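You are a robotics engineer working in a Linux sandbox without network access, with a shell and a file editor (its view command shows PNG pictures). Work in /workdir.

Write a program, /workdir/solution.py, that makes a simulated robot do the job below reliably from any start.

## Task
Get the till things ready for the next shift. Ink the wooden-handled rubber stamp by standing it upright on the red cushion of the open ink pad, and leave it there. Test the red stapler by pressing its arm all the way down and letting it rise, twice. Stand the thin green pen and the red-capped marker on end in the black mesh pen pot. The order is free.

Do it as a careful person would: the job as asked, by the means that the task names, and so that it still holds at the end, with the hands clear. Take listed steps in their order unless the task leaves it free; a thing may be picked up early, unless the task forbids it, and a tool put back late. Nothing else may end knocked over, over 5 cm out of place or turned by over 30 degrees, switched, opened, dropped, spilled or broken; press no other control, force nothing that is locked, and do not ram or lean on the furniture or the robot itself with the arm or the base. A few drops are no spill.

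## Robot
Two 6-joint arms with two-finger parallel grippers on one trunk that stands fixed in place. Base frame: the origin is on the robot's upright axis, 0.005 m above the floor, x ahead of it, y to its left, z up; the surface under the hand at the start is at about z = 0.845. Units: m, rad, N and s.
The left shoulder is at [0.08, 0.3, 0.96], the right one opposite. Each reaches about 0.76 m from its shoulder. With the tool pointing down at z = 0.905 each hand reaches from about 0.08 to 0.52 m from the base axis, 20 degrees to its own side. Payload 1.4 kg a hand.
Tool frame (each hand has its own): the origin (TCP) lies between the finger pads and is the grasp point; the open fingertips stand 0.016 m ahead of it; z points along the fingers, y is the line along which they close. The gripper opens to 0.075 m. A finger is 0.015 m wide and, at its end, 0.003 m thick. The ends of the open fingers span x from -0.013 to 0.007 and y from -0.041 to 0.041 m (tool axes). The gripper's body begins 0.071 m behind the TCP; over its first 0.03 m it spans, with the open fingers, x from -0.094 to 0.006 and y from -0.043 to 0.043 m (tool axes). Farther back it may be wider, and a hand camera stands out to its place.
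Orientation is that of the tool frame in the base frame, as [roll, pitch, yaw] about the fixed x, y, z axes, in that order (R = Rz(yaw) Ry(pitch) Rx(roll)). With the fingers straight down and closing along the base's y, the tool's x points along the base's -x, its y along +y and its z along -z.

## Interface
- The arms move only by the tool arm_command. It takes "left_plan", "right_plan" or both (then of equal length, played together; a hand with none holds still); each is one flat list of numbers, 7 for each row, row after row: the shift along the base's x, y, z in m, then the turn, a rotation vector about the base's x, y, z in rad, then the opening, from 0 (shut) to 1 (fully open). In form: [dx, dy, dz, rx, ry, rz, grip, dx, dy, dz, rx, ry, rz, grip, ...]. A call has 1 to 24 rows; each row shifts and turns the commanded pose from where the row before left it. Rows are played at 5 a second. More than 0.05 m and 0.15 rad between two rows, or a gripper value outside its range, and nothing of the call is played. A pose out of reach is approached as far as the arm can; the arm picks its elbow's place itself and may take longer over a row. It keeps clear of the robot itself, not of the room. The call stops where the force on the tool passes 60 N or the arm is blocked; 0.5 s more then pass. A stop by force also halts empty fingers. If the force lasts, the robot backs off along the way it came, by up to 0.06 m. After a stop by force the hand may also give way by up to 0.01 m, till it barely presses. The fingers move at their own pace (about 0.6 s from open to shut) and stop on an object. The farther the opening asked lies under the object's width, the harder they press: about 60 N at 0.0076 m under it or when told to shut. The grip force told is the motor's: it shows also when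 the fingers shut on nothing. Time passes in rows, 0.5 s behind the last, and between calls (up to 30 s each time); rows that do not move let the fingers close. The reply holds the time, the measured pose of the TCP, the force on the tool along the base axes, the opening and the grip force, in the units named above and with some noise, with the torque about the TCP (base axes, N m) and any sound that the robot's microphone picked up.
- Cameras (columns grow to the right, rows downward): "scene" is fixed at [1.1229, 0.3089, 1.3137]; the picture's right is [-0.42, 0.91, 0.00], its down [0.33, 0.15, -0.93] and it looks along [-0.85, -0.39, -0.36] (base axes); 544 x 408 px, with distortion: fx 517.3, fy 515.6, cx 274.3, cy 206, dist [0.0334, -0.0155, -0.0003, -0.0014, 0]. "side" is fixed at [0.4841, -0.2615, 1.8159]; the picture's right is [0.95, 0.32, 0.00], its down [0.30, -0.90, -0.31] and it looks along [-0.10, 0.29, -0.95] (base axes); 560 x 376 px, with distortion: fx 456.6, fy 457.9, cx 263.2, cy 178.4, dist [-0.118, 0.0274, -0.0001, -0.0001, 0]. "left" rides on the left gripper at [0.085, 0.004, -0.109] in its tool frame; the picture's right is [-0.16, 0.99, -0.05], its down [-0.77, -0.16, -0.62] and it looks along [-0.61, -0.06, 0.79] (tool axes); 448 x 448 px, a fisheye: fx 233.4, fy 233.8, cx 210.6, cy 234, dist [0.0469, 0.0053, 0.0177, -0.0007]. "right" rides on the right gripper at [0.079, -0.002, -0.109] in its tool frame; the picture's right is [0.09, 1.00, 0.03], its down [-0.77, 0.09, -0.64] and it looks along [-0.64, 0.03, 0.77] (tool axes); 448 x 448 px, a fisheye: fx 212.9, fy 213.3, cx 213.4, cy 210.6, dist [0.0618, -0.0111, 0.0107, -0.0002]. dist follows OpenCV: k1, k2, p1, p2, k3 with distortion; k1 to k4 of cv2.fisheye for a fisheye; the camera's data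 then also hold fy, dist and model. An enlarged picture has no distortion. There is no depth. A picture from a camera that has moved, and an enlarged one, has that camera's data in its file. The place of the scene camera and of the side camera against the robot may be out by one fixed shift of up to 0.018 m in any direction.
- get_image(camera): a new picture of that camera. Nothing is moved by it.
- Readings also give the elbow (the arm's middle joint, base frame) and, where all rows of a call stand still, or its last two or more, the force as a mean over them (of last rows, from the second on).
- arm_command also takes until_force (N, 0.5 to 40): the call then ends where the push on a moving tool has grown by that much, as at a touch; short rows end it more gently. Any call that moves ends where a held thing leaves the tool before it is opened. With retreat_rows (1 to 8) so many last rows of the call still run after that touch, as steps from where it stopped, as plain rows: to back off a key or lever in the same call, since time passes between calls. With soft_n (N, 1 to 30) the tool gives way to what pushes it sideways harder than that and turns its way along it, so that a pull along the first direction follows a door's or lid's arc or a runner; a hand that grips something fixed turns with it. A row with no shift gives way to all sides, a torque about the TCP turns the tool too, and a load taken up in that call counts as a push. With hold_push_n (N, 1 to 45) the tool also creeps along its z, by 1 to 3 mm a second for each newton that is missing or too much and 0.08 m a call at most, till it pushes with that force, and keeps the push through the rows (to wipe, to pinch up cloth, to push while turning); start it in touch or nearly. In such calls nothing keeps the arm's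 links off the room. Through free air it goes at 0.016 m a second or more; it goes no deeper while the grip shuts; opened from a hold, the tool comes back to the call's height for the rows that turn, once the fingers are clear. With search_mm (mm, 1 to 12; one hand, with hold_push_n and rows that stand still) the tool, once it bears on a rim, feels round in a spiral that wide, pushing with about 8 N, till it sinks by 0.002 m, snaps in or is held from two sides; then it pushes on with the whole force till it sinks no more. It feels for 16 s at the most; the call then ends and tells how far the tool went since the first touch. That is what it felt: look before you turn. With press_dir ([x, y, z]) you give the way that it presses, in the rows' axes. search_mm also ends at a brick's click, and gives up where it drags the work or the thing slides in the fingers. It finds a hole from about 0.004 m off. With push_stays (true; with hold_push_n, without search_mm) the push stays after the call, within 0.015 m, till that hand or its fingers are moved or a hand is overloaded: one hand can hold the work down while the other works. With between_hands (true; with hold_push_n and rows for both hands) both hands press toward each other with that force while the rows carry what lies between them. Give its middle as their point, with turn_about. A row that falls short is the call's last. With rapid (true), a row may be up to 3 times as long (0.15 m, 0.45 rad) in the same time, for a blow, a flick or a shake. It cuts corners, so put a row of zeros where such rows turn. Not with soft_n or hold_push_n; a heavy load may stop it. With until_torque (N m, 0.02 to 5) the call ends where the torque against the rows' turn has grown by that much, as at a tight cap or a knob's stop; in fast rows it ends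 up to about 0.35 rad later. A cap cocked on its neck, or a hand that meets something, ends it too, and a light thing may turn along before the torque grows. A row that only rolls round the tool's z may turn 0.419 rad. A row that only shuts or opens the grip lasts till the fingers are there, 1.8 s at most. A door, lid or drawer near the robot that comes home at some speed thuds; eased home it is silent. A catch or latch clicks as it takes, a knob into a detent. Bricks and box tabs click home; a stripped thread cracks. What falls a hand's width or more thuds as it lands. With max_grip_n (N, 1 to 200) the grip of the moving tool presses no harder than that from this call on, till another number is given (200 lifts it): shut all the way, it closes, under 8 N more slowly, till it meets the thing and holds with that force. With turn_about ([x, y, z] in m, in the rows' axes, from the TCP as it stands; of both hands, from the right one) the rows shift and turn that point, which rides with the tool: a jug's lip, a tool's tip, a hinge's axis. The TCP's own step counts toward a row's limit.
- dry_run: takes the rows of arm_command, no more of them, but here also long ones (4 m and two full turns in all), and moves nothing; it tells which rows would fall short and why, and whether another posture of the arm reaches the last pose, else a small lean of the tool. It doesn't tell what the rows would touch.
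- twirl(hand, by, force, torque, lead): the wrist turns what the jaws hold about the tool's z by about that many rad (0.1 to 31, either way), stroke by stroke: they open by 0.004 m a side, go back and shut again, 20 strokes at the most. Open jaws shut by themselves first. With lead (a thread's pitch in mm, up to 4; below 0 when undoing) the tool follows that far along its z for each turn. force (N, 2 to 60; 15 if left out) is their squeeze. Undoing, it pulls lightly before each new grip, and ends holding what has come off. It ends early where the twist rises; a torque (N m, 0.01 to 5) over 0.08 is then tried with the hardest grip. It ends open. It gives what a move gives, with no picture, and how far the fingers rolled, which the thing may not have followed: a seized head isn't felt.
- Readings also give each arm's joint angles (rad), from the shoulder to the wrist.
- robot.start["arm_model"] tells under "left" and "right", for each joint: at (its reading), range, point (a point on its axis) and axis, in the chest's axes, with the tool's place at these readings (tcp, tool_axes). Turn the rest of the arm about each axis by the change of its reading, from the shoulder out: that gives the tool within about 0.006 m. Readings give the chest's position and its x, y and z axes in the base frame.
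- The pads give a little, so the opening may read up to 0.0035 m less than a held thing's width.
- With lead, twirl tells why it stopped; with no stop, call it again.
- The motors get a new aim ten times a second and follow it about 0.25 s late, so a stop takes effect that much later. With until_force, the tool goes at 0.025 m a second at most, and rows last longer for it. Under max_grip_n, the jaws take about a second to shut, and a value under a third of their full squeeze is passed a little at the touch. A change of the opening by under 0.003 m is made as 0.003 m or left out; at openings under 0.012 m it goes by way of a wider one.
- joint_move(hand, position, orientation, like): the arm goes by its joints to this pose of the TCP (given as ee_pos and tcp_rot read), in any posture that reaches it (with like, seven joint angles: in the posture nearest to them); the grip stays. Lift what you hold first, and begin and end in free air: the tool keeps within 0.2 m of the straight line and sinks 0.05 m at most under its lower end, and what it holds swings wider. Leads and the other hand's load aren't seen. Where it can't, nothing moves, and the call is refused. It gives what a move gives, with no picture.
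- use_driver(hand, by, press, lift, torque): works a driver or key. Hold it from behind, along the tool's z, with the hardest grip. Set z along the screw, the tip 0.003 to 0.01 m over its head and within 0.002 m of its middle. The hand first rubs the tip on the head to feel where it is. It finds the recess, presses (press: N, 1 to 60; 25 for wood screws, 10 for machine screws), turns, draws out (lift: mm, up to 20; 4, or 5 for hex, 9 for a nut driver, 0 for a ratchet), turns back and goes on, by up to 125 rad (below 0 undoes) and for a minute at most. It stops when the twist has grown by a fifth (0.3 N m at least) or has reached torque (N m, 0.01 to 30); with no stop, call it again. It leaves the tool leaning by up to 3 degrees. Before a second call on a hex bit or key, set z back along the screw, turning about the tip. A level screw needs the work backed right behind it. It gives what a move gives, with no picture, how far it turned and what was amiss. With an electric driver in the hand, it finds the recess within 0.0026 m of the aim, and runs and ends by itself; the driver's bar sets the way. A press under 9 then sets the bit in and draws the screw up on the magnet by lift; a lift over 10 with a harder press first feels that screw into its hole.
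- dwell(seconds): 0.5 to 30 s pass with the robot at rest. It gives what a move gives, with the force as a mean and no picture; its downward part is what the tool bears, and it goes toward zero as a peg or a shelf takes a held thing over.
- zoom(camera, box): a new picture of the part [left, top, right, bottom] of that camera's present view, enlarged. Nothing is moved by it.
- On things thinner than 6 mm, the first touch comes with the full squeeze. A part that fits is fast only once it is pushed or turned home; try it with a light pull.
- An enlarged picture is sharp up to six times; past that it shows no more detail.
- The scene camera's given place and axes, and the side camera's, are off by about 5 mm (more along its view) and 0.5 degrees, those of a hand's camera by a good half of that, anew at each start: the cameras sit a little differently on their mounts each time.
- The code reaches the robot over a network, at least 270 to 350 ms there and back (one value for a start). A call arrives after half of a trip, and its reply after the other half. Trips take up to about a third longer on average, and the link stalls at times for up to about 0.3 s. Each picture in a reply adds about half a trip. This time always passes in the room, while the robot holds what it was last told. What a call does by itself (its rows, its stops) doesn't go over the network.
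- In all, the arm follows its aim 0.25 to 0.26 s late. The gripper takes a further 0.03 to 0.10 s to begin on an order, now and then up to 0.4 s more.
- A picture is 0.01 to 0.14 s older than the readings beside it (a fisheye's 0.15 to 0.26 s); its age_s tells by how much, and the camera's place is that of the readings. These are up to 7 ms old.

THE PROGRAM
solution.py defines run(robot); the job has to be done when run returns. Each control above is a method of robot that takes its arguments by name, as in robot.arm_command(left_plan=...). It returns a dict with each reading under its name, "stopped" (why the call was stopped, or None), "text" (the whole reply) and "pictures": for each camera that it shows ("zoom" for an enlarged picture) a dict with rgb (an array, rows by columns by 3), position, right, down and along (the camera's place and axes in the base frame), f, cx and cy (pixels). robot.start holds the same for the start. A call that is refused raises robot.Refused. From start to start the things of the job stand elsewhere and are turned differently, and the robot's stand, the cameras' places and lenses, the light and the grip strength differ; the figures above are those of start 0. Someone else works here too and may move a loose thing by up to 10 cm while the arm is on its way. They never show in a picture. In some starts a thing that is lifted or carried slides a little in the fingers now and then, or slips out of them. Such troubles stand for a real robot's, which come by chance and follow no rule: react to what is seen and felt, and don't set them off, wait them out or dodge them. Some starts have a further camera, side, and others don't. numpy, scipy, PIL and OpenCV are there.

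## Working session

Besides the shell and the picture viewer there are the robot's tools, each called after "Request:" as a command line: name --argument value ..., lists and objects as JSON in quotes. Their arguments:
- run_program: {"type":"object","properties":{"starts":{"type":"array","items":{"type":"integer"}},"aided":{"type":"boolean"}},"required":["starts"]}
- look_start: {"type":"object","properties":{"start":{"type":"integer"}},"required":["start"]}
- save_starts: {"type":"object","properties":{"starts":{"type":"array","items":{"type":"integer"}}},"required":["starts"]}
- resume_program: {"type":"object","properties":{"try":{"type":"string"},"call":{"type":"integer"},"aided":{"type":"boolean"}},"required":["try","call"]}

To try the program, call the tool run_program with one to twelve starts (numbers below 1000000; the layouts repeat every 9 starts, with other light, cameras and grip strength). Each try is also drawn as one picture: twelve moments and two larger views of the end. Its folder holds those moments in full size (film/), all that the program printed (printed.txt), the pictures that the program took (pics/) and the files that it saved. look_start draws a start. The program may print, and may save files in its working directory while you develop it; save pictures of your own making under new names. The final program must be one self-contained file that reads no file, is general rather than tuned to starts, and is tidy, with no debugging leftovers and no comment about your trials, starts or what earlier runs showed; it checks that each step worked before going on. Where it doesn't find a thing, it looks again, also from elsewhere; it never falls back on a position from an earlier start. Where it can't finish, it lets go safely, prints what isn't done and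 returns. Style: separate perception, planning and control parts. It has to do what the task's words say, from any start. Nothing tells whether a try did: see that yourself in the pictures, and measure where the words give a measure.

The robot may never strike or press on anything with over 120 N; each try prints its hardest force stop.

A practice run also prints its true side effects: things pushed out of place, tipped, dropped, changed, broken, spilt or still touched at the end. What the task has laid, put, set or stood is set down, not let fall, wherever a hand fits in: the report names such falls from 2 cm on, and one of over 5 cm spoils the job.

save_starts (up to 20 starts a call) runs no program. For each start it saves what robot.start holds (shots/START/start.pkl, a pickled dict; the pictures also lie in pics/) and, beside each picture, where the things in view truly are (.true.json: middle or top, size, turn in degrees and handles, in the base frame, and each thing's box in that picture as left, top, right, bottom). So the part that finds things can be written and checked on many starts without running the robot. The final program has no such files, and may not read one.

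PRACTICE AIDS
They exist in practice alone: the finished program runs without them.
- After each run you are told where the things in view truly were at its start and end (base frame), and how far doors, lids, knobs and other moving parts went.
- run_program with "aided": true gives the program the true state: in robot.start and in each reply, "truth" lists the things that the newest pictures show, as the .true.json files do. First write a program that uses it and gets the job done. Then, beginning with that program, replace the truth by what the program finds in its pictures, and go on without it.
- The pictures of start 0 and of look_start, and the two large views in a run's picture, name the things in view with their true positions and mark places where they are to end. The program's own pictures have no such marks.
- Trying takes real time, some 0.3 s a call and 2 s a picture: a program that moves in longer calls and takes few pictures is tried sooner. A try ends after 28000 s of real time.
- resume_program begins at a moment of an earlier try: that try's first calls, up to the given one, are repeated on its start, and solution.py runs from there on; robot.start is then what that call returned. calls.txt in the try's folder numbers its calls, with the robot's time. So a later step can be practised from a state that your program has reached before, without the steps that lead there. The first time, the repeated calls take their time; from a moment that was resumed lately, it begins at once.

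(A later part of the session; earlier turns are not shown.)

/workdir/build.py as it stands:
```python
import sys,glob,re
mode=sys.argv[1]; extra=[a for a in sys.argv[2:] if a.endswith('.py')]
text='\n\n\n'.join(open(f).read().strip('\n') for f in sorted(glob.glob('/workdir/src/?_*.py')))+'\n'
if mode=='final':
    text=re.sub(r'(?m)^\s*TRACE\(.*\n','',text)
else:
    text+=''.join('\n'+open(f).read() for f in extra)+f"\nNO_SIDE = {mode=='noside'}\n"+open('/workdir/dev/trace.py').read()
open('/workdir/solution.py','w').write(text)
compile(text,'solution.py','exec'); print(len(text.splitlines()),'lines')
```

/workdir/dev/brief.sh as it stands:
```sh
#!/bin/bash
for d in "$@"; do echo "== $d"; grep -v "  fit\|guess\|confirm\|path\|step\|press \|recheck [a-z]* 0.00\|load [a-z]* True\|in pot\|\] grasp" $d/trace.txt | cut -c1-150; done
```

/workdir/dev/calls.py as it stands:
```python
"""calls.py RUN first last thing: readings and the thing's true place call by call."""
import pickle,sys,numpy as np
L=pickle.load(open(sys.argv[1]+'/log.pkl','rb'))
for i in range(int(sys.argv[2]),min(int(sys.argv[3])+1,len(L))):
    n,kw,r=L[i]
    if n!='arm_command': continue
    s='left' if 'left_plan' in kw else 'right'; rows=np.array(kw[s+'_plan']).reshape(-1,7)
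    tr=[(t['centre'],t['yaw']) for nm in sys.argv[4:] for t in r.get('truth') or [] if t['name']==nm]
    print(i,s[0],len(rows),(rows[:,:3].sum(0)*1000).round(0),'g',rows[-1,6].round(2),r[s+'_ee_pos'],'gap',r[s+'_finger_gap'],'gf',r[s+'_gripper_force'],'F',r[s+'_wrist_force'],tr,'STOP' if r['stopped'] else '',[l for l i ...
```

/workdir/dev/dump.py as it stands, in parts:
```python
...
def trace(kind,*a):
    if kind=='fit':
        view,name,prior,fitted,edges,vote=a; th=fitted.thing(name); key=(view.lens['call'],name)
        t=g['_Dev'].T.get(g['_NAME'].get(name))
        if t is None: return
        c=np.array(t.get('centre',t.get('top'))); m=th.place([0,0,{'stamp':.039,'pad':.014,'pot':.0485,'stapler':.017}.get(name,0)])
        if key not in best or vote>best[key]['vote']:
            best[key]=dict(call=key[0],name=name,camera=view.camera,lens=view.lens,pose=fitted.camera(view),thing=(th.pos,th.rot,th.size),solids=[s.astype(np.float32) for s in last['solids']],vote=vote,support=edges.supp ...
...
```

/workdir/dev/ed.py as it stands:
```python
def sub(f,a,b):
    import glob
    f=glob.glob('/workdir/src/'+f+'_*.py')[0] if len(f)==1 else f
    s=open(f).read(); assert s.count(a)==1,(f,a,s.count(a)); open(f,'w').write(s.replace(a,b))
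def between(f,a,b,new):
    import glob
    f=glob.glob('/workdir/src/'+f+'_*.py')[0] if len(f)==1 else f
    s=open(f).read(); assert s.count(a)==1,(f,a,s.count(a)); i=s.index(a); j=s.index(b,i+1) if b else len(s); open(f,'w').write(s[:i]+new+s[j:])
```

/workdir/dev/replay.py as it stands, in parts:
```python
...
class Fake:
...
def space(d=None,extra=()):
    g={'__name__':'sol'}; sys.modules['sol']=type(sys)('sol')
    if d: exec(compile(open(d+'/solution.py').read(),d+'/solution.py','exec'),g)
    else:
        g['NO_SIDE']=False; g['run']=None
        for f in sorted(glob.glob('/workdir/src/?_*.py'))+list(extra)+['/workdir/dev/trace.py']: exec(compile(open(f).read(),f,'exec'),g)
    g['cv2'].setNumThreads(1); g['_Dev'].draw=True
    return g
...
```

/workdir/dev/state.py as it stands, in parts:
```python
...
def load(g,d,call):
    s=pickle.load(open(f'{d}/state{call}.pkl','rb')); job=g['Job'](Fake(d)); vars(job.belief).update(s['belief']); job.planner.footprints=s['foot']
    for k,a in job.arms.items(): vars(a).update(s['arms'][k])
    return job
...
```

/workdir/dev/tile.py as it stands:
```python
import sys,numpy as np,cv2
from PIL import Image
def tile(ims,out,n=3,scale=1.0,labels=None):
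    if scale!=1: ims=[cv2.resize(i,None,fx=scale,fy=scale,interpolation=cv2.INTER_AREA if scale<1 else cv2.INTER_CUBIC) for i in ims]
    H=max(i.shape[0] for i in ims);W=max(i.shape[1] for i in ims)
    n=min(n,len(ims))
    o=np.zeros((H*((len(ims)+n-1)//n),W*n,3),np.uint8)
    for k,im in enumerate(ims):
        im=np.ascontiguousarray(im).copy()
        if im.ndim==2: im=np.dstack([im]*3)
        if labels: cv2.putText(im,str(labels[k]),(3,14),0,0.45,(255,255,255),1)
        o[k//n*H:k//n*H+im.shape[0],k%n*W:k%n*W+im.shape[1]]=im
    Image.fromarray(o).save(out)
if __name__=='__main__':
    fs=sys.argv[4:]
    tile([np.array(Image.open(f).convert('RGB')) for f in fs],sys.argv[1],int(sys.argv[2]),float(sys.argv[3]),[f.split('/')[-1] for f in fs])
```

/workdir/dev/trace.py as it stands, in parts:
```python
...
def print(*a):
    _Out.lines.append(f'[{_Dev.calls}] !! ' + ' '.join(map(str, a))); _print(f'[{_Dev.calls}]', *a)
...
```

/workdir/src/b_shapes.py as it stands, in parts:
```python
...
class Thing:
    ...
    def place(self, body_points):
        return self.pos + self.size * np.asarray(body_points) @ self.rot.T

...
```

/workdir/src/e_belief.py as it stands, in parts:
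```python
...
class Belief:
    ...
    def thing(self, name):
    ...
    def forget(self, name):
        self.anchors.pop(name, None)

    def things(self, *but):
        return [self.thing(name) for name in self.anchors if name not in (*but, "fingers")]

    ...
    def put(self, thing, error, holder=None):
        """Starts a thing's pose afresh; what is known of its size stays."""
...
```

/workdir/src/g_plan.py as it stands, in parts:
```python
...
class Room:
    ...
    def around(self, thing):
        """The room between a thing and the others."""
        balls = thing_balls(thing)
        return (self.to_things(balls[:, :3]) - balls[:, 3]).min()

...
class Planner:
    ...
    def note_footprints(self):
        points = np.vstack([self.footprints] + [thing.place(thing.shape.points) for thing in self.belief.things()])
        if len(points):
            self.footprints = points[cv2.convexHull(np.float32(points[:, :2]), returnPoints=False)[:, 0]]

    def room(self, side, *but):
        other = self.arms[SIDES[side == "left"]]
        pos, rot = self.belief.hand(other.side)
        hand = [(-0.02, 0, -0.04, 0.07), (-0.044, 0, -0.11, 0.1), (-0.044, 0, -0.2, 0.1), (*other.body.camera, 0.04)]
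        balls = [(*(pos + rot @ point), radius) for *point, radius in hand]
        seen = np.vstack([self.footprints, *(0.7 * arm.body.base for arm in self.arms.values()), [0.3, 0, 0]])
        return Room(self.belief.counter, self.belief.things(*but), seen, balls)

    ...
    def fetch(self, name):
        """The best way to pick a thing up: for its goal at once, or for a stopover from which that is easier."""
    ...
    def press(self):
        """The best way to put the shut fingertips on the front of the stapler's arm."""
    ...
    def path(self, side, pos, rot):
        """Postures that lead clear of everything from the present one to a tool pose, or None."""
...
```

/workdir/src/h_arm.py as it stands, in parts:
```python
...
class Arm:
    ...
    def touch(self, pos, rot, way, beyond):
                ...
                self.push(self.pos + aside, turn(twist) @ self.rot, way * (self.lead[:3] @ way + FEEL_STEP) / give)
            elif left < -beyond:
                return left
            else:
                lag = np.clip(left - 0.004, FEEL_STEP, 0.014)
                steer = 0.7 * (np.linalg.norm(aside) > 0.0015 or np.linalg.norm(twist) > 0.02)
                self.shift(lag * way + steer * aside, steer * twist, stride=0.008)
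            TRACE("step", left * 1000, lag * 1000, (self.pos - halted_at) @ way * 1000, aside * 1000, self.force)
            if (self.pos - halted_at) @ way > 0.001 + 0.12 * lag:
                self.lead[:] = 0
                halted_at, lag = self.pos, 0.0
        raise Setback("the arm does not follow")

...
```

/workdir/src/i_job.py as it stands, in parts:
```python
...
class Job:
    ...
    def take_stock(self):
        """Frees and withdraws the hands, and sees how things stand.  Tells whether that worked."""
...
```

```bash
cd /workdir && python dev/calls.py runs/026_start9017 120 146; python - <<'E'
import pickle
L=pickle.load(open('/workdir/runs/026_start9017/log.pkl','rb'))
for i in range(124,134):
    n,kw,r=L[i]
    if n=='arm_command':
        s='left' if 'left_plan' in kw else 'right'
        print(i,r['t'],r[s+'_joint angles'],r[s+'_tcp_rot'],r[s+'_torque'])
print(L[129][2]['text'])
E
dev/brief.sh runs/026_start2010 runs/026_start3011
```

```text
124 r 1 [ 0. -2.  1.] g 0.0 [0.5521, 0.1286, 0.9223] gap 0.0294 gf 35.1 F [12.8, 8.1, 0.9] []  []
125 r 2 [-0.  0. 13.] g 0.0 [0.5522, 0.128, 0.9307] gap 0.0294 gf 34.6 F [-0.7, -0.6, -3.6] []  []
126 r 1 [-0.  1.  5.] g 0.0 [0.5527, 0.128, 0.9372] gap 0.0294 gf 34.8 F [10.3, 5.8, 0.6] []  []
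127 r 2 [  0.   0. -14.] g 0.0 [0.5511, 0.1281, 0.9259] gap 0.0294 gf 34.3 F [7.2, 4.8, 1.3] []  []
128 r 2 [ 0.  0. -8.] g 0.0 [0.5504, 0.128, 0.9182] gap 0.0294 gf 34.4 F [8.1, 5.3, 0.5] []  []
129 r 1 [ 1.  0. -5.] g 0.0 [0.5513, 0.1281, 0.9222] gap 0.0294 gf 35.0 F [-4.5, -2.8, -1.7] []  []
130 r 1 [-4. -4. -5.] g 0.0 [0.5484, 0.1257, 0.9228] gap 0.0294 gf 34.5 F [0.5, 0.4, 0.8] []  []
131 r 1 [-2. -2. -5.] g 0.0 [0.5471, 0.1248, 0.9198] gap 0.0294 gf 34.7 F [-7.0, -5.4, -1.8] []  []
132 r 1 [-1. -1. -5.] g 0.0 [0.5468, 0.124, 0.9164] gap 0.0294 gf 35.1 F [-1.1, -0.5, 1.9] []  []
133 r 2 [ 2.  2. 19.] g 0.0 [0.5464, 0.1246, 0.9189] gap 0.0294 gf 34.9 F [-9.7, -6.4, -2.0] []  []
140 r 2 [0. 0. 0.] g 0.49 [0.5473, 0.1251, 0.9201] gap 0.0365 gf 0.0 F [3.5, 2.1, -0.9] []  []
141 r 2 [0. 0. 0.] g 0.81 [0.5472, 0.1253, 0.9201] gap 0.0605 gf 0.0 F [1.6, 1.2, -1.5] []  []
142 r 5 [-11. -16.  50.] g 0.81 [0.5365, 0.1119, 0.9644] gap 0.0605 gf 0.0 F [5.9, 6.5, 0.4] []  []
143 r 15 [-156. -293.  114.] g 0.81 [0.3862, -0.1782, 1.0938] gap 0.0605 gf 0.1 F [2.9, 1.6, 3.5] []  []
144 r 2 [0. 0. 0.] g 1.0 [0.3859, -0.1774, 1.0936] gap 0.0749 gf 0.1 F [-0.4, 1.1, 0.2] []  []
145 l 7 [  -3. -139.   -1.] g 1.0 [0.3747, 0.1911, 1.0861] gap 0.0749 gf 0.1 F [-2.3, 1.2, -3.0] []  []
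124 189.3 [0.648, 1.063, 0.0, 0.667, 0.555, 1.246, -0.211] [3.066, 0.899, -2.168] [-0.02, 0.06, 0.0]
125 190.6 [0.649, 1.044, 0.0, 0.681, 0.55, 1.255, -0.202] [3.072, 0.91, -2.176] [0.07, -0.02, 0.11]
126 191.6 [0.651, 1.025, 0.0, 0.698, 0.532, 1.264, -0.195] [3.081, 0.921, -2.18] [-0.03, 0.03, 0.03]
127 192.9 [0.653, 1.005, 0.0, 0.78, 0.469, 1.264, -0.195] [3.081, 0.923, -2.176] [-0.07, 0.07, 0.04]
128 194.1 [0.653, 1.0, 0.0, 0.82, 0.433, 1.264, -0.195] [3.083, 0.924, -2.176] [-0.04, 0.07, 0.04]
129 195.2 [0.653, 1.004, 0.0, 0.799, 0.45, 1.264, -0.195] [3.082, 0.925, -2.176] [0.01, -0.02, 0.04]
130 196.2 [0.651, 1.016, 0.0, 0.757, 0.508, 1.264, -0.197] [3.068, 0.897, -2.187] [-0.07, 0.06, 0.03]
131 197.3 [0.653, 1.018, 0.0, 0.759, 0.515, 1.264, -0.197] [3.065, 0.888, -2.19] [0.04, -0.04, 0.01]
132 198.4 [0.651, 1.019, 0.0, 0.764, 0.513, 1.265, -0.197] [3.061, 0.882, -2.192] [0.0, 0.04, 0.01]
133 199.6 [0.653, 1.021, 0.0, 0.754, 0.524, 1.264, -0.197] [3.061, 0.883, -2.192] [0.09, -0.04, 0.02]
t: 195.2
left_ee_pos: [0.3813, 0.3274, 1.087]
left_tcp_rot: [3.101, 0.663, -3.117]
left_wrist_force: [0.9, -0.4, 1.2]
left_torque: [-0.02, -0.02, 0.05]
left_finger_gap: 0.0749
left_gripper_force: 0.0
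left_joint angles: [-0.075, -0.187, 0.0, 1.658, 1.005, 1.58, -0.04]
left_elbow: [0.0308, 0.298, 1.2191]
right_ee_pos: [0.5513, 0.1281, 0.9222]
right_tcp_rot: [3.082, 0.925, -2.176]
right_wrist_force: [-4.5, -2.8, -1.7]
right_torque: [0.01, -0.02, 0.04]
right_finger_gap: 0.0294
right_gripper_force: 35.0
right_joint angles: [0.653, 1.004, 0.0, 0.799, 0.45, 1.264, -0.195]
right_elbow: [0.2529, -0.153, 1.1019]
right joints allow a turn about the tool's z of: [2.269, -1.745]
chest position: [-0.0001, 0.0, 0.96]
chest axes: [[1.0, 0.0, 0.0], [0.0, 1.0, 0.0], [0.0, 0.0, 1.0]]
== runs/026_start2010
[22 t58] plan stapler 0.0245 left [-0.057  0.001  0.075] 0.0183 None
[39 t80] stapler touched 0.0022
[58 t105] stapler touched 0.0014
[84 t144] plan stamp 0.4858 left [0.002 0.002 0.056] 0.0 None
[103 t166] down at grasp stamp 0.0003
[107 t171] gripped stamp 0.03
[132 t195] down at place stamp [ 0.002 -0.001 -0.002] 0.0025
[147 t222] plan pen 1.566 right [0.043 0.    0.011] 0.0069 None
[166 t250] down at grasp pen -0.006
[170 t255] gripped pen 0.0076
[203 t294] down at place pen [-0.005 -0.001  0.001] 0.0057
[220 t330] plan marker 3.4617 right [-0.033  0.     0.008] 0.0069 stopover
[244 t364] down at grasp marker -0.0074
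[248 t369] gripped marker 0.0149
[270 t390] down at place marker [-0.002 -0.001  0.004] 0.0041
[286 t426] plan marker 1.9126 right [-0.045  0.     0.007] 0.0625 None
[308 t461] down at grasp marker -0.0043
[312 t466] gripped marker 0.0152
[318] stopped: stopped in row 1 (right hand): the held thing left the tool; the commanded pose is now the measured one
[318] !! Setback in standing the marker in the pot: stopped in row 1 (right hand): the held thing left the tool; the commanded pose is now the measure
[335 t520] plan marker 1.845 right [-0.045  0.     0.007] 0.0625 None
[360 t558] down at grasp marker -0.0061
[364 t562] gripped marker 0.0149
[399 t605] down at place marker [-0.001  0.    -0.004] 0.0045
[419] !! All done.
[419] !! cpu 195 calls 419 robot time 647.5
== runs/026_start3011
[22 t58] plan stapler 0.01 left [-0.05  -0.     0.069] 0.01 None
[38 t79] stapler touched 0.0027
[60 t106] stapler touched 0.0024
[87 t147] plan stamp 0.0 left [0.001 0.003 0.057] 0.0 None
[104 t168] down at grasp stamp -0.0013
[108 t173] gripped stamp 0.0305
[130 t195] down at place stamp [ 0. -0. -0.] 0.0013
[145 t223] plan pen 1.6596 right [-0.043  0.     0.011] 0.0278 None
[166 t257] down at grasp pen -0.0033
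[170 t262] gripped pen 0.0123
[176] stopped: stopped in row 22 (right hand): the held thing left the tool; the commanded pose is now the measured one
[176] !! Setback in standing the pen in the pot: stopped in row 22 (right hand): the held thing left the tool; the commanded pose is now the measured 
[190 t307] plan pen 2.7834 right [0.05  0.    0.009] 0.3403 None
[210 t339] down at grasp pen -0.0009
[214 t344] gripped pen 0.0085
[253 t394] down at place pen [-0.     0.001 -0.001] 0.0019
[271 t435] plan marker 3.7127 right [-0.034 -0.     0.007] 0.0 stopover
[286 t453] recheck marker 0.0981
[286] !! Setback in standing the marker in the pot: the marker is no longer where it was
[298 t496] plan marker 3.2087 left [-0.048  0.     0.006] 0.0625 None
[322 t536] down at grasp marker -0.0028
[326 t541] gripped marker 0.0163
[368 t591] down at place marker [-0.002 -0.001 -0.002] 0.0036
[388] !! All done.
[388] !! cpu 201 calls 388 robot time 635.8
```

```bash
cd /workdir && python - <<'E'
import glob,re
n=0;back=0
for f in sorted(glob.glob('runs/0[12][4-9]_*/trace.txt')):
    seq=[]
    for l in open(f):
        if '] step ' in l:
            p=l.split('] step ')[1].split()
            seq.append(tuple(round(float(x),1) for x in p[:3]))
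        elif seq and ('down at' in l or 'touched' in l):
            n+=1
            if min(s[2] for s in seq)<-0.8:
                back+=1; print(f[5:-10],l.strip()[:60],seq[-6:])
            seq=[]
print(n,back)
E
```

```text
015_start25 [115 t171] down at place stamp -0.0006 0.0008 [(9.8, 5.8, -1.2), (10.9, 10.8, 4.7), (5.0, 5.0, 4.6), (0.3, 5.0, 0.7), (-0.4, 10.0, 0.6), (-0.3, 15.0, 0.9)]
018_start33 [26 t69] down at grasp stamp -0.003 [(25.2, 14.0, 16.5), (8.6, 5.0, -1.4), (10.0, 10.0, 2.0), (6.6, 15.0, 3.4), (5.2, 5.0, 2.7), (2.4, 5.0, 5.4)]
018_start38 [25 t64] down at grasp stamp -0.0023 [(23.9, 14.0, 11.8), (12.1, 8.1, 2.9), (9.3, 5.3, 0.9), (8.4, 10.3, 4.5), (4.8, 5.0, -2.6), (7.4, 10.0, 7.1)]
018_start38 [264 t508] down at place stamp -0.0013 0.0019 [(8.1, 5.0, -1.2), (9.3, 10.0, 3.5), (4.6, 5.0, 4.9), (-0.4, 5.0, 0.2), (-0.6, 10.0, 0.2), (-0.6, 15.0, 0.9)]
019_start42 [94 t162] down at place stamp -0.0005 0.0033 [(9.7, 5.7, -2.6), (12.1, 10.7, 2.6), (6.9, 5.0, 6.0), (0.8, 5.0, 0.8), (-0.1, 10.0, 1.2), (-0.5, 15.0, 1.2)]
019_start43 [98 t169] down at place stamp -0.0008 0.0019 [(9.3, 5.3, -3.8), (13.0, 10.3, 1.5), (7.7, 15.3, 8.4), (0.8, 5.0, 1.3), (-0.7, 10.0, 1.3), (-0.7, 15.0, 1.4)]
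025_start100 [99 t158] down at grasp stamp 0.0005 [(23.6, 14.0, 9.4), (14.2, 10.2, 5.5), (8.7, 5.0, 2.6), (6.2, 5.0, -0.9), (7.1, 10.0, 3.5), (2.7, 5.0, 2.2)]
025_start100 [226 t332] down at place pen [-0.002 -0.002  0.001] 0.0024 [(8.6, 5.0, 2.3), (6.3, 5.0, 5.7), (0.6, 5.0, 1.9), (-1.3, 5.0, 0.6), (-1.9, 10.0, 0.9), (-2.2, 15.0, 0.8)]
026_start11019 [198 t291] down at place pen [ 0.003 -0.    -0.004] 0.0042 [(8.5, 5.0, 4.0), (4.6, 5.0, -0.8), (5.3, 10.0, 4.7), (-0.1, 5.0, -1.6), (1.5, 10.0, 0.8), (-0.9, 15.0, 1.2)]
026_start9017 [136 t200] down at place stamp [ 0.007  0.004 -0.006] 0.0115 [(23.8, 14.0, 11.3), (12.4, 8.4, 7.7), (4.7, 5.0, -4.0), (8.7, 10.0, -4.6), (9.3, 15.0, -1.6), (6.3, 20.0, 1.8)]
562 10
```

```bash
cd /workdir && cat dev/feas.sh; ls dev; cat dev/feas*.py | head -90
```

```text
(timeout 540 python dev/feas.py runs/021_start52 pen 60 & timeout 540 python dev/feas.py runs/021_start50 marker 60; wait); python -c "
from PIL import Image;import numpy as np
Image.fromarray(np.hstack([np.array(Image.open(f'/workdir/dev/v/f{k}.png')) for k in (52,50)])).save('/workdir/dev/v/f.png')"
base.py
brief.sh
calls.py
common.py
dump.py
e1.py
e2.py
e3.py
ed.py
feas.py
feas.sh
inject.py
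inject_stamp.py
inpot.py
lib.py
margins.py
mont.py
only_stapler.py
p.py
pics.py
replay.py
resume.py
selfcol.py
set
shapes0.py
shim.py
state.py
steps.py
stiff.py
sup.py
tile.py
tip.py
tip2.py
tipped.txt
trace.py
v
why.py
"""feas.py RUN name: for which places of a lying pen round the pot there is a plan."""
import sys; sys.path.insert(0,'/workdir/dev')
from replay import *
import io,contextlib,time
d,name=sys.argv[1:3]; g=space(); g['TRACE']=lambda *a:None; cv2=g['cv2']
job=g['Job'](Fake(d)); job.take_stock(); B=job.belief; rng=np.random.default_rng(1); pot=B.thing('pot'); th0=B.thing(name)
B.forget('marker' if name=='pen' else 'pen')
im=np.full((600,600,3),255,np.uint8); P=lambda p:(int(300-(p[1]-pot.pos[1])*1300),int(260-(p[0]-pot.pos[0])*1300))
for t in B.things(name): cv2.polylines(im,[cv2.convexHull(np.array([P(q) for q in t.place(t.shape.points)]))],True,(0,0,0),2)
cv2.line(im,P(pot.pos),P(job.arms['right'].body.base),(200,200,200),1)
room=job.planner.room('right',name); n=ok=0; t0=time.time()
while n<int(sys.argv[3]):
    a,r=rng.uniform(0,6.283),rng.uniform(0.045,0.13)
    th=g['replace'](th0,pos=np.array([pot.pos[0]+r*np.cos(a),pot.pos[1]+r*np.sin(a),th0.pos[2]]),rot=g['turn']([0,0,rng.uniform(0,6.283)]))
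    if not 0<room.around(th)<0.03: continue
    B.put(th,g['spread'](1,1,1,1)); p=job.planner.fetch(name); n+=1; ok+=p is not None
    cv2.line(im,P(th.place([-.07,0,0])),P(th.place([.07,0,0])),(255,0,0) if p is None else (0,160,0) if p.cost<5 else (0,0,255),2 if p is None else 1)
print(d,ok,n,round((time.time()-t0)/n,1)); Image.fromarray(im).save(f'/workdir/dev/v/f{d[-2:]}.png')
```

```bash
cd /workdir/dev && cat > p.py <<'E'
from ed import *
sub('h','''            if (self.pos - halted_at) @ way > 0.001 + 0.12 * lag:
                self.lead[:] = 0
                halted_at, lag = self.pos, 0.0
''','''            advance = (self.pos - halted_at) @ way
            if advance > 0.001 + 0.12 * lag:
                self.lead[:] = 0
                halted_at, lag = self.pos, 0.0
            elif advance < 0:
                halted_at = self.pos
''')
E
python p.py; cd ..; cat dev/replay.py | head -60; python - <<'E'
import json,glob,numpy as np
rows=[]
for s in range(9):
    T={}
    for f in glob.glob(f'/workdir/shots/{s}/pics/*.true.json'):
        j=json.load(open(f)); j=j if isinstance(j,list) else j.get('things',j)
        for t in j: T[t['name']+('_top' if 'top' in t else '')]=t
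    st=np.array(T['rubber stamp']['centre'])
    print(s,st.round(3),T['rubber stamp']['yaw'],*[f"{n[:7]} {(np.array(T[n].get('centre',T[n].get('top')))-st)[:2].round(3)} {T[n]['yaw']:.0f}" for n in ('ink pad_top','stapler','pen','marker pen','pen pot')])
E
```

```text
"""replay.py RUN [first last [filter]] [--own]: runs the sources against a recorded try and draws the fits between two calls."""
import sys,pickle,glob,os,re
os.environ['OMP_NUM_THREADS']='1'; os.environ['OPENBLAS_NUM_THREADS']='1'
sys.path.insert(0,'/workdir/dev')
from tile import tile
import numpy as np
from PIL import Image
class End(BaseException): pass
class Fake:
    class Refused(Exception): pass
    def __init__(s,d,last=10**6):
        s.d=d; s.log=pickle.load(open(d+'/log.pkl','rb')); s.i=0; s.last=last; s.files=iter(sorted((f for f in glob.glob(d+'/pics/*.png') if '/000_' not in f.split('pics')[-1]),key=lambda f:int(os.path.basename(f).split('_')[0]))); s.start=s.reply(0)
    def reply(s,i):
        r=s.log[i][2]
        for c,p in r['pictures'].items(): p['rgb']=np.array(Image.open(next(s.files) if i else f'{s.d}/pics/000_{c}.png').convert('RGB'))
        return r
    def __getattr__(s,name):
        def call(**kw):
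            s.i+=1
            if s.i>min(s.last,len(s.log)-1): raise End('end')
            if s.log[s.i][0]!=name or s.log[s.i][1].get('camera')!=kw.get('camera'): raise End(f'diverged at {s.i}: {name} vs {s.log[s.i][0]}')
            return s.reply(s.i)
        return call
def space(d=None,extra=()):
    g={'__name__':'sol'}; sys.modules['sol']=type(sys)('sol')
    if d: exec(compile(open(d+'/solution.py').read(),d+'/solution.py','exec'),g)
    else:
        g['NO_SIDE']=False; g['run']=None
        for f in sorted(glob.glob('/workdir/src/?_*.py'))+list(extra)+['/workdir/dev/trace.py']: exec(compile(open(f).read(),f,'exec'),g)
    g['cv2'].setNumThreads(1); g['_Dev'].draw=True
    return g
def show(g,first=0,pat='.',out='/workdir/dev/v/r.png'):
    D=g['_Dev']; keep=[k for k,l in enumerate(D.labels) if int(l.split()[0][1:])>=first and re.search(pat,l)]
    if keep:
        import cv2
        ims=[]
        for k in keep[-42:]:
            im=D.ims[k].copy(); cv2.putText(im,D.labels[k],(2,11),0,0.34,(255,255,255),1); ims.append(im)
        tile(ims,out,7 if len(ims)>12 else 4,1.0 if len(ims)>12 else 1.5)
if __name__=='__main__':
    a=[x for x in sys.argv[1:] if not x.startswith('--') and not x.endswith('.py')]
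    d=a[0]; first=int(a[1]) if len(a)>1 else 0; last=int(a[2]) if len(a)>2 else 10**6
    g=space(d if '--own' in sys.argv else None,[x for x in sys.argv[1:] if x.endswith('.py')])
    try: g['run'](Fake(d,last))
    except End as e: print(e)
    show(g,first,a[3] if len(a)>3 else '.')
0 [0.62  0.058 0.884] -76.0 ink pad [-0.09   0.158] -105 stapler [-0.201  0.067] -21 pen [-0.165 -0.086] -82 marker  [-0.173 -0.208] -22 pen pot [-0.007 -0.225] -99
1 [0.652 0.029 0.893] -93.0 ink pad [-0.08   0.127] -70 stapler [-0.198 -0.031] 65 pen [-0.132 -0.11 ] -97 marker  [-0.151 -0.236] 24 pen pot [ 0.029 -0.227] -97
2 [0.653 0.047 0.879] -83.0 ink pad [-0.097  0.141] -79 stapler [-0.198  0.045] -8 pen [-0.123 -0.095] -88 marker  [-0.139 -0.229] 12 pen pot [ 0.018 -0.209] -70
3 [0.643 0.101 0.88 ] -75.0 ink pad [-0.035  0.134] -106 stapler [-0.16  -0.027] 18 pen [-0.126 -0.132] -89 marker  [-0.116 -0.243] -17 pen pot [ 0.019 -0.249] -101
4 [ 0.594 -0.117  0.889] -110.0 ink pad [-0.065  0.175] -81 stapler [-0.133  0.079] -22 pen [-0.149 -0.044] -85 marker  [-0.17  -0.186] 5 pen pot [ 0.001 -0.196] -86
5 [0.545 0.019 0.888] -92.0 ink pad [-0.033  0.177] -91 stapler [-0.136  0.095] -44 pen [-0.124 -0.094] -104 marker  [-0.125 -0.2  ] 1 pen pot [ 0.032 -0.203] -102
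6 [0.677 0.038 0.882] -76.0 ink pad [-0.1   0.16] -105 stapler [-0.175  0.052] -1 pen [-0.167 -0.067] -106 marker  [-0.162 -0.199] 4 pen pot [-0.004 -0.209] -80
7 [0.665 0.028 0.899] -105.0 ink pad [-0.096  0.157] -72 stapler [-0.193  0.027] 62 pen [-0.146 -0.087] -92 marker  [-0.139 -0.21 ] -5 pen pot [ 0.    -0.222] -81
8 [ 0.596 -0.013  0.887] -101.0 ink pad [-0.045  0.145] -78 stapler [-0.187  0.07 ] 37 pen [-0.147 -0.049] -106 marker  [-0.154 -0.178] 1 pen pot [-0.01  -0.192] -100
```

```bash
cd /workdir && cat > dev/layouts.py <<'E'
"""layouts.py RUN seed n: plans for made-up layouts."""
import sys; sys.path.insert(0,'/workdir/dev')
from replay import *
import time
d=sys.argv[1]; g=space(); g['TRACE']=lambda *a:None
job=g['Job'](Fake(d)); job.take_stock(); B=job.belief; rng=np.random.default_rng(int(sys.argv[2])); U=rng.uniform
T0={t.name:t for t in B.things()}; D=np.pi/180
print({n:round(t.yaw/D) for n,t in T0.items()})
R={'stamp':((0,0),(0,0),(-112,-70)),'pad':((-.105,-.03),(.125,.18),(-110,-70)),'stapler':((-.205,-.13),(-.035,.1),(-60,70)),'pen':((-.17,-.12),(-.135,-.04),(-110,-70)),'marker':((-.175,-.115),(-.245,-.175),(-25,25)),'pot':((-.012,.035),(-.25,-.19),(0,0))}
t0=time.time(); k=0
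while time.time()-t0<500 and k<int(sys.argv[3]):
    a=np.array([U(.53,.70),U(-.13,.13)])
    for n,(x,y,w) in R.items():
        B.put(g['replace'](T0[n],pos=np.array([*(a+[U(*x),U(*y)]),T0[n].pos[2]]),rot=g['turn']([0,0,U(*w)*D+(np.pi if n=='stapler' and FLIP else 0)]) if (FLIP:=False) else g['turn']([0,0,U(*w)*D+(np.pi*(n=='stapler'))])),g['spread'](1,1,1,1))
    P=job.planner; P.footprints=np.zeros((0,3)); P.note_footprints()
    if min(P.room('right',n).around(B.thing(n)) for n in ('pen','marker','stamp'))<0.012: continue
    k+=1; out=[]
    for n in ('stapler','stamp','pen','marker'):
        p=P.press() if n=='stapler' else P.fetch(n)
        out.append(f"{n} "+("NONE" if p is None else f"{p.cost:.1f}{p.side[0]}{'*' if p.stopovers else ''}"))
        if n=='stamp': B.put(g['replace'](T0[n],pos=B.thing('pad').place(g['CUSHION']),rot=B.thing('pad').rot),g['spread'](1,1,1,1))
        if n=='pen': B.forget('pen')
    print(a.round(2),'pad',B.thing('pad').pos[:2].round(2),'pot',B.thing('pot').pos[:2].round(2),*out,flush=True)
E
(timeout 560 python dev/layouts.py runs/025_start108 1 60 > /tmp/l1.txt 2>&1 & timeout 560 python dev/layouts.py runs/025_start106 2 60 > /tmp/l2.txt 2>&1; wait); head -3 /tmp/l1.txt /tmp/l2.txt; wc -l /tmp/l?.txt; grep -h NONE /tmp/l?.txt; echo; grep -hE " ([6-9]|[0-9][0-9])\.[0-9][lr]" /tmp/l?.txt
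```

```text
==> /tmp/l1.txt <==
{'pad': 76, 'stapler': -21, 'stamp': 104, 'pot': -1, 'marker': -22, 'pen': -82}
[ 0.66 -0.06] pad [0.61 0.1 ] pot [ 0.67 -0.28] stapler 0.4l stamp 1.2r pen 1.8r marker 2.2r*
[0.64 0.09] pad [0.57 0.24] pot [ 0.67 -0.11] stapler 0.0l stamp 0.0l pen 1.9r marker 2.3r*

==> /tmp/l2.txt <==
{'pad': 108, 'stapler': 62, 'stamp': 73, 'pot': -3, 'marker': -5, 'pen': -92}
[ 0.57 -0.05] pad [0.52 0.08] pot [ 0.59 -0.28] stapler 0.2l stamp 0.0r pen 1.2r marker 2.0r*
[ 0.56 -0.08] pad [0.52 0.05] pot [ 0.56 -0.29] stapler 0.1r stamp 0.0r pen 1.5r marker 2.0r*
   55 /tmp/l1.txt
   55 /tmp/l2.txt
  110 total
```

```bash
cd /workdir && sed -e "s/+(np.pi\*(n=='stapler'))//" -e "s/for n in ('stapler','stamp','pen','marker'):/for n in ('stapler','stamp'):/" dev/layouts.py > /tmp/lay2.py && (timeout 200 python /tmp/lay2.py runs/025_start108 3 150 > /tmp/l1.txt 2>&1 & timeout 200 python /tmp/lay2.py runs/025_start106 4 150 > /tmp/l2.txt 2>&1; wait); wc -l /tmp/l?.txt; grep -h NONE /tmp/l?.txt; echo; grep -hE " ([3-9]|[0-9][0-9])\.[0-9][lr]" /tmp/l?.txt; python build.py noside
```

```text
  151 /tmp/l1.txt
  151 /tmp/l2.txt
  302 total

[ 0.69 -0.03] pad [0.64 0.1 ] pot [ 0.69 -0.23] stapler 0.1r stamp 3.2r*
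[ 0.7  -0.04] pad [0.65 0.13] pot [ 0.73 -0.28] stapler 0.2r stamp 3.2r*
[0.69 0.01] pad [0.59 0.13] pot [ 0.72 -0.19] stapler 0.3r stamp 4.1l
[ 0.7  -0.04] pad [0.66 0.09] pot [ 0.7  -0.23] stapler 0.4l stamp 3.3r*
1974 lines
```

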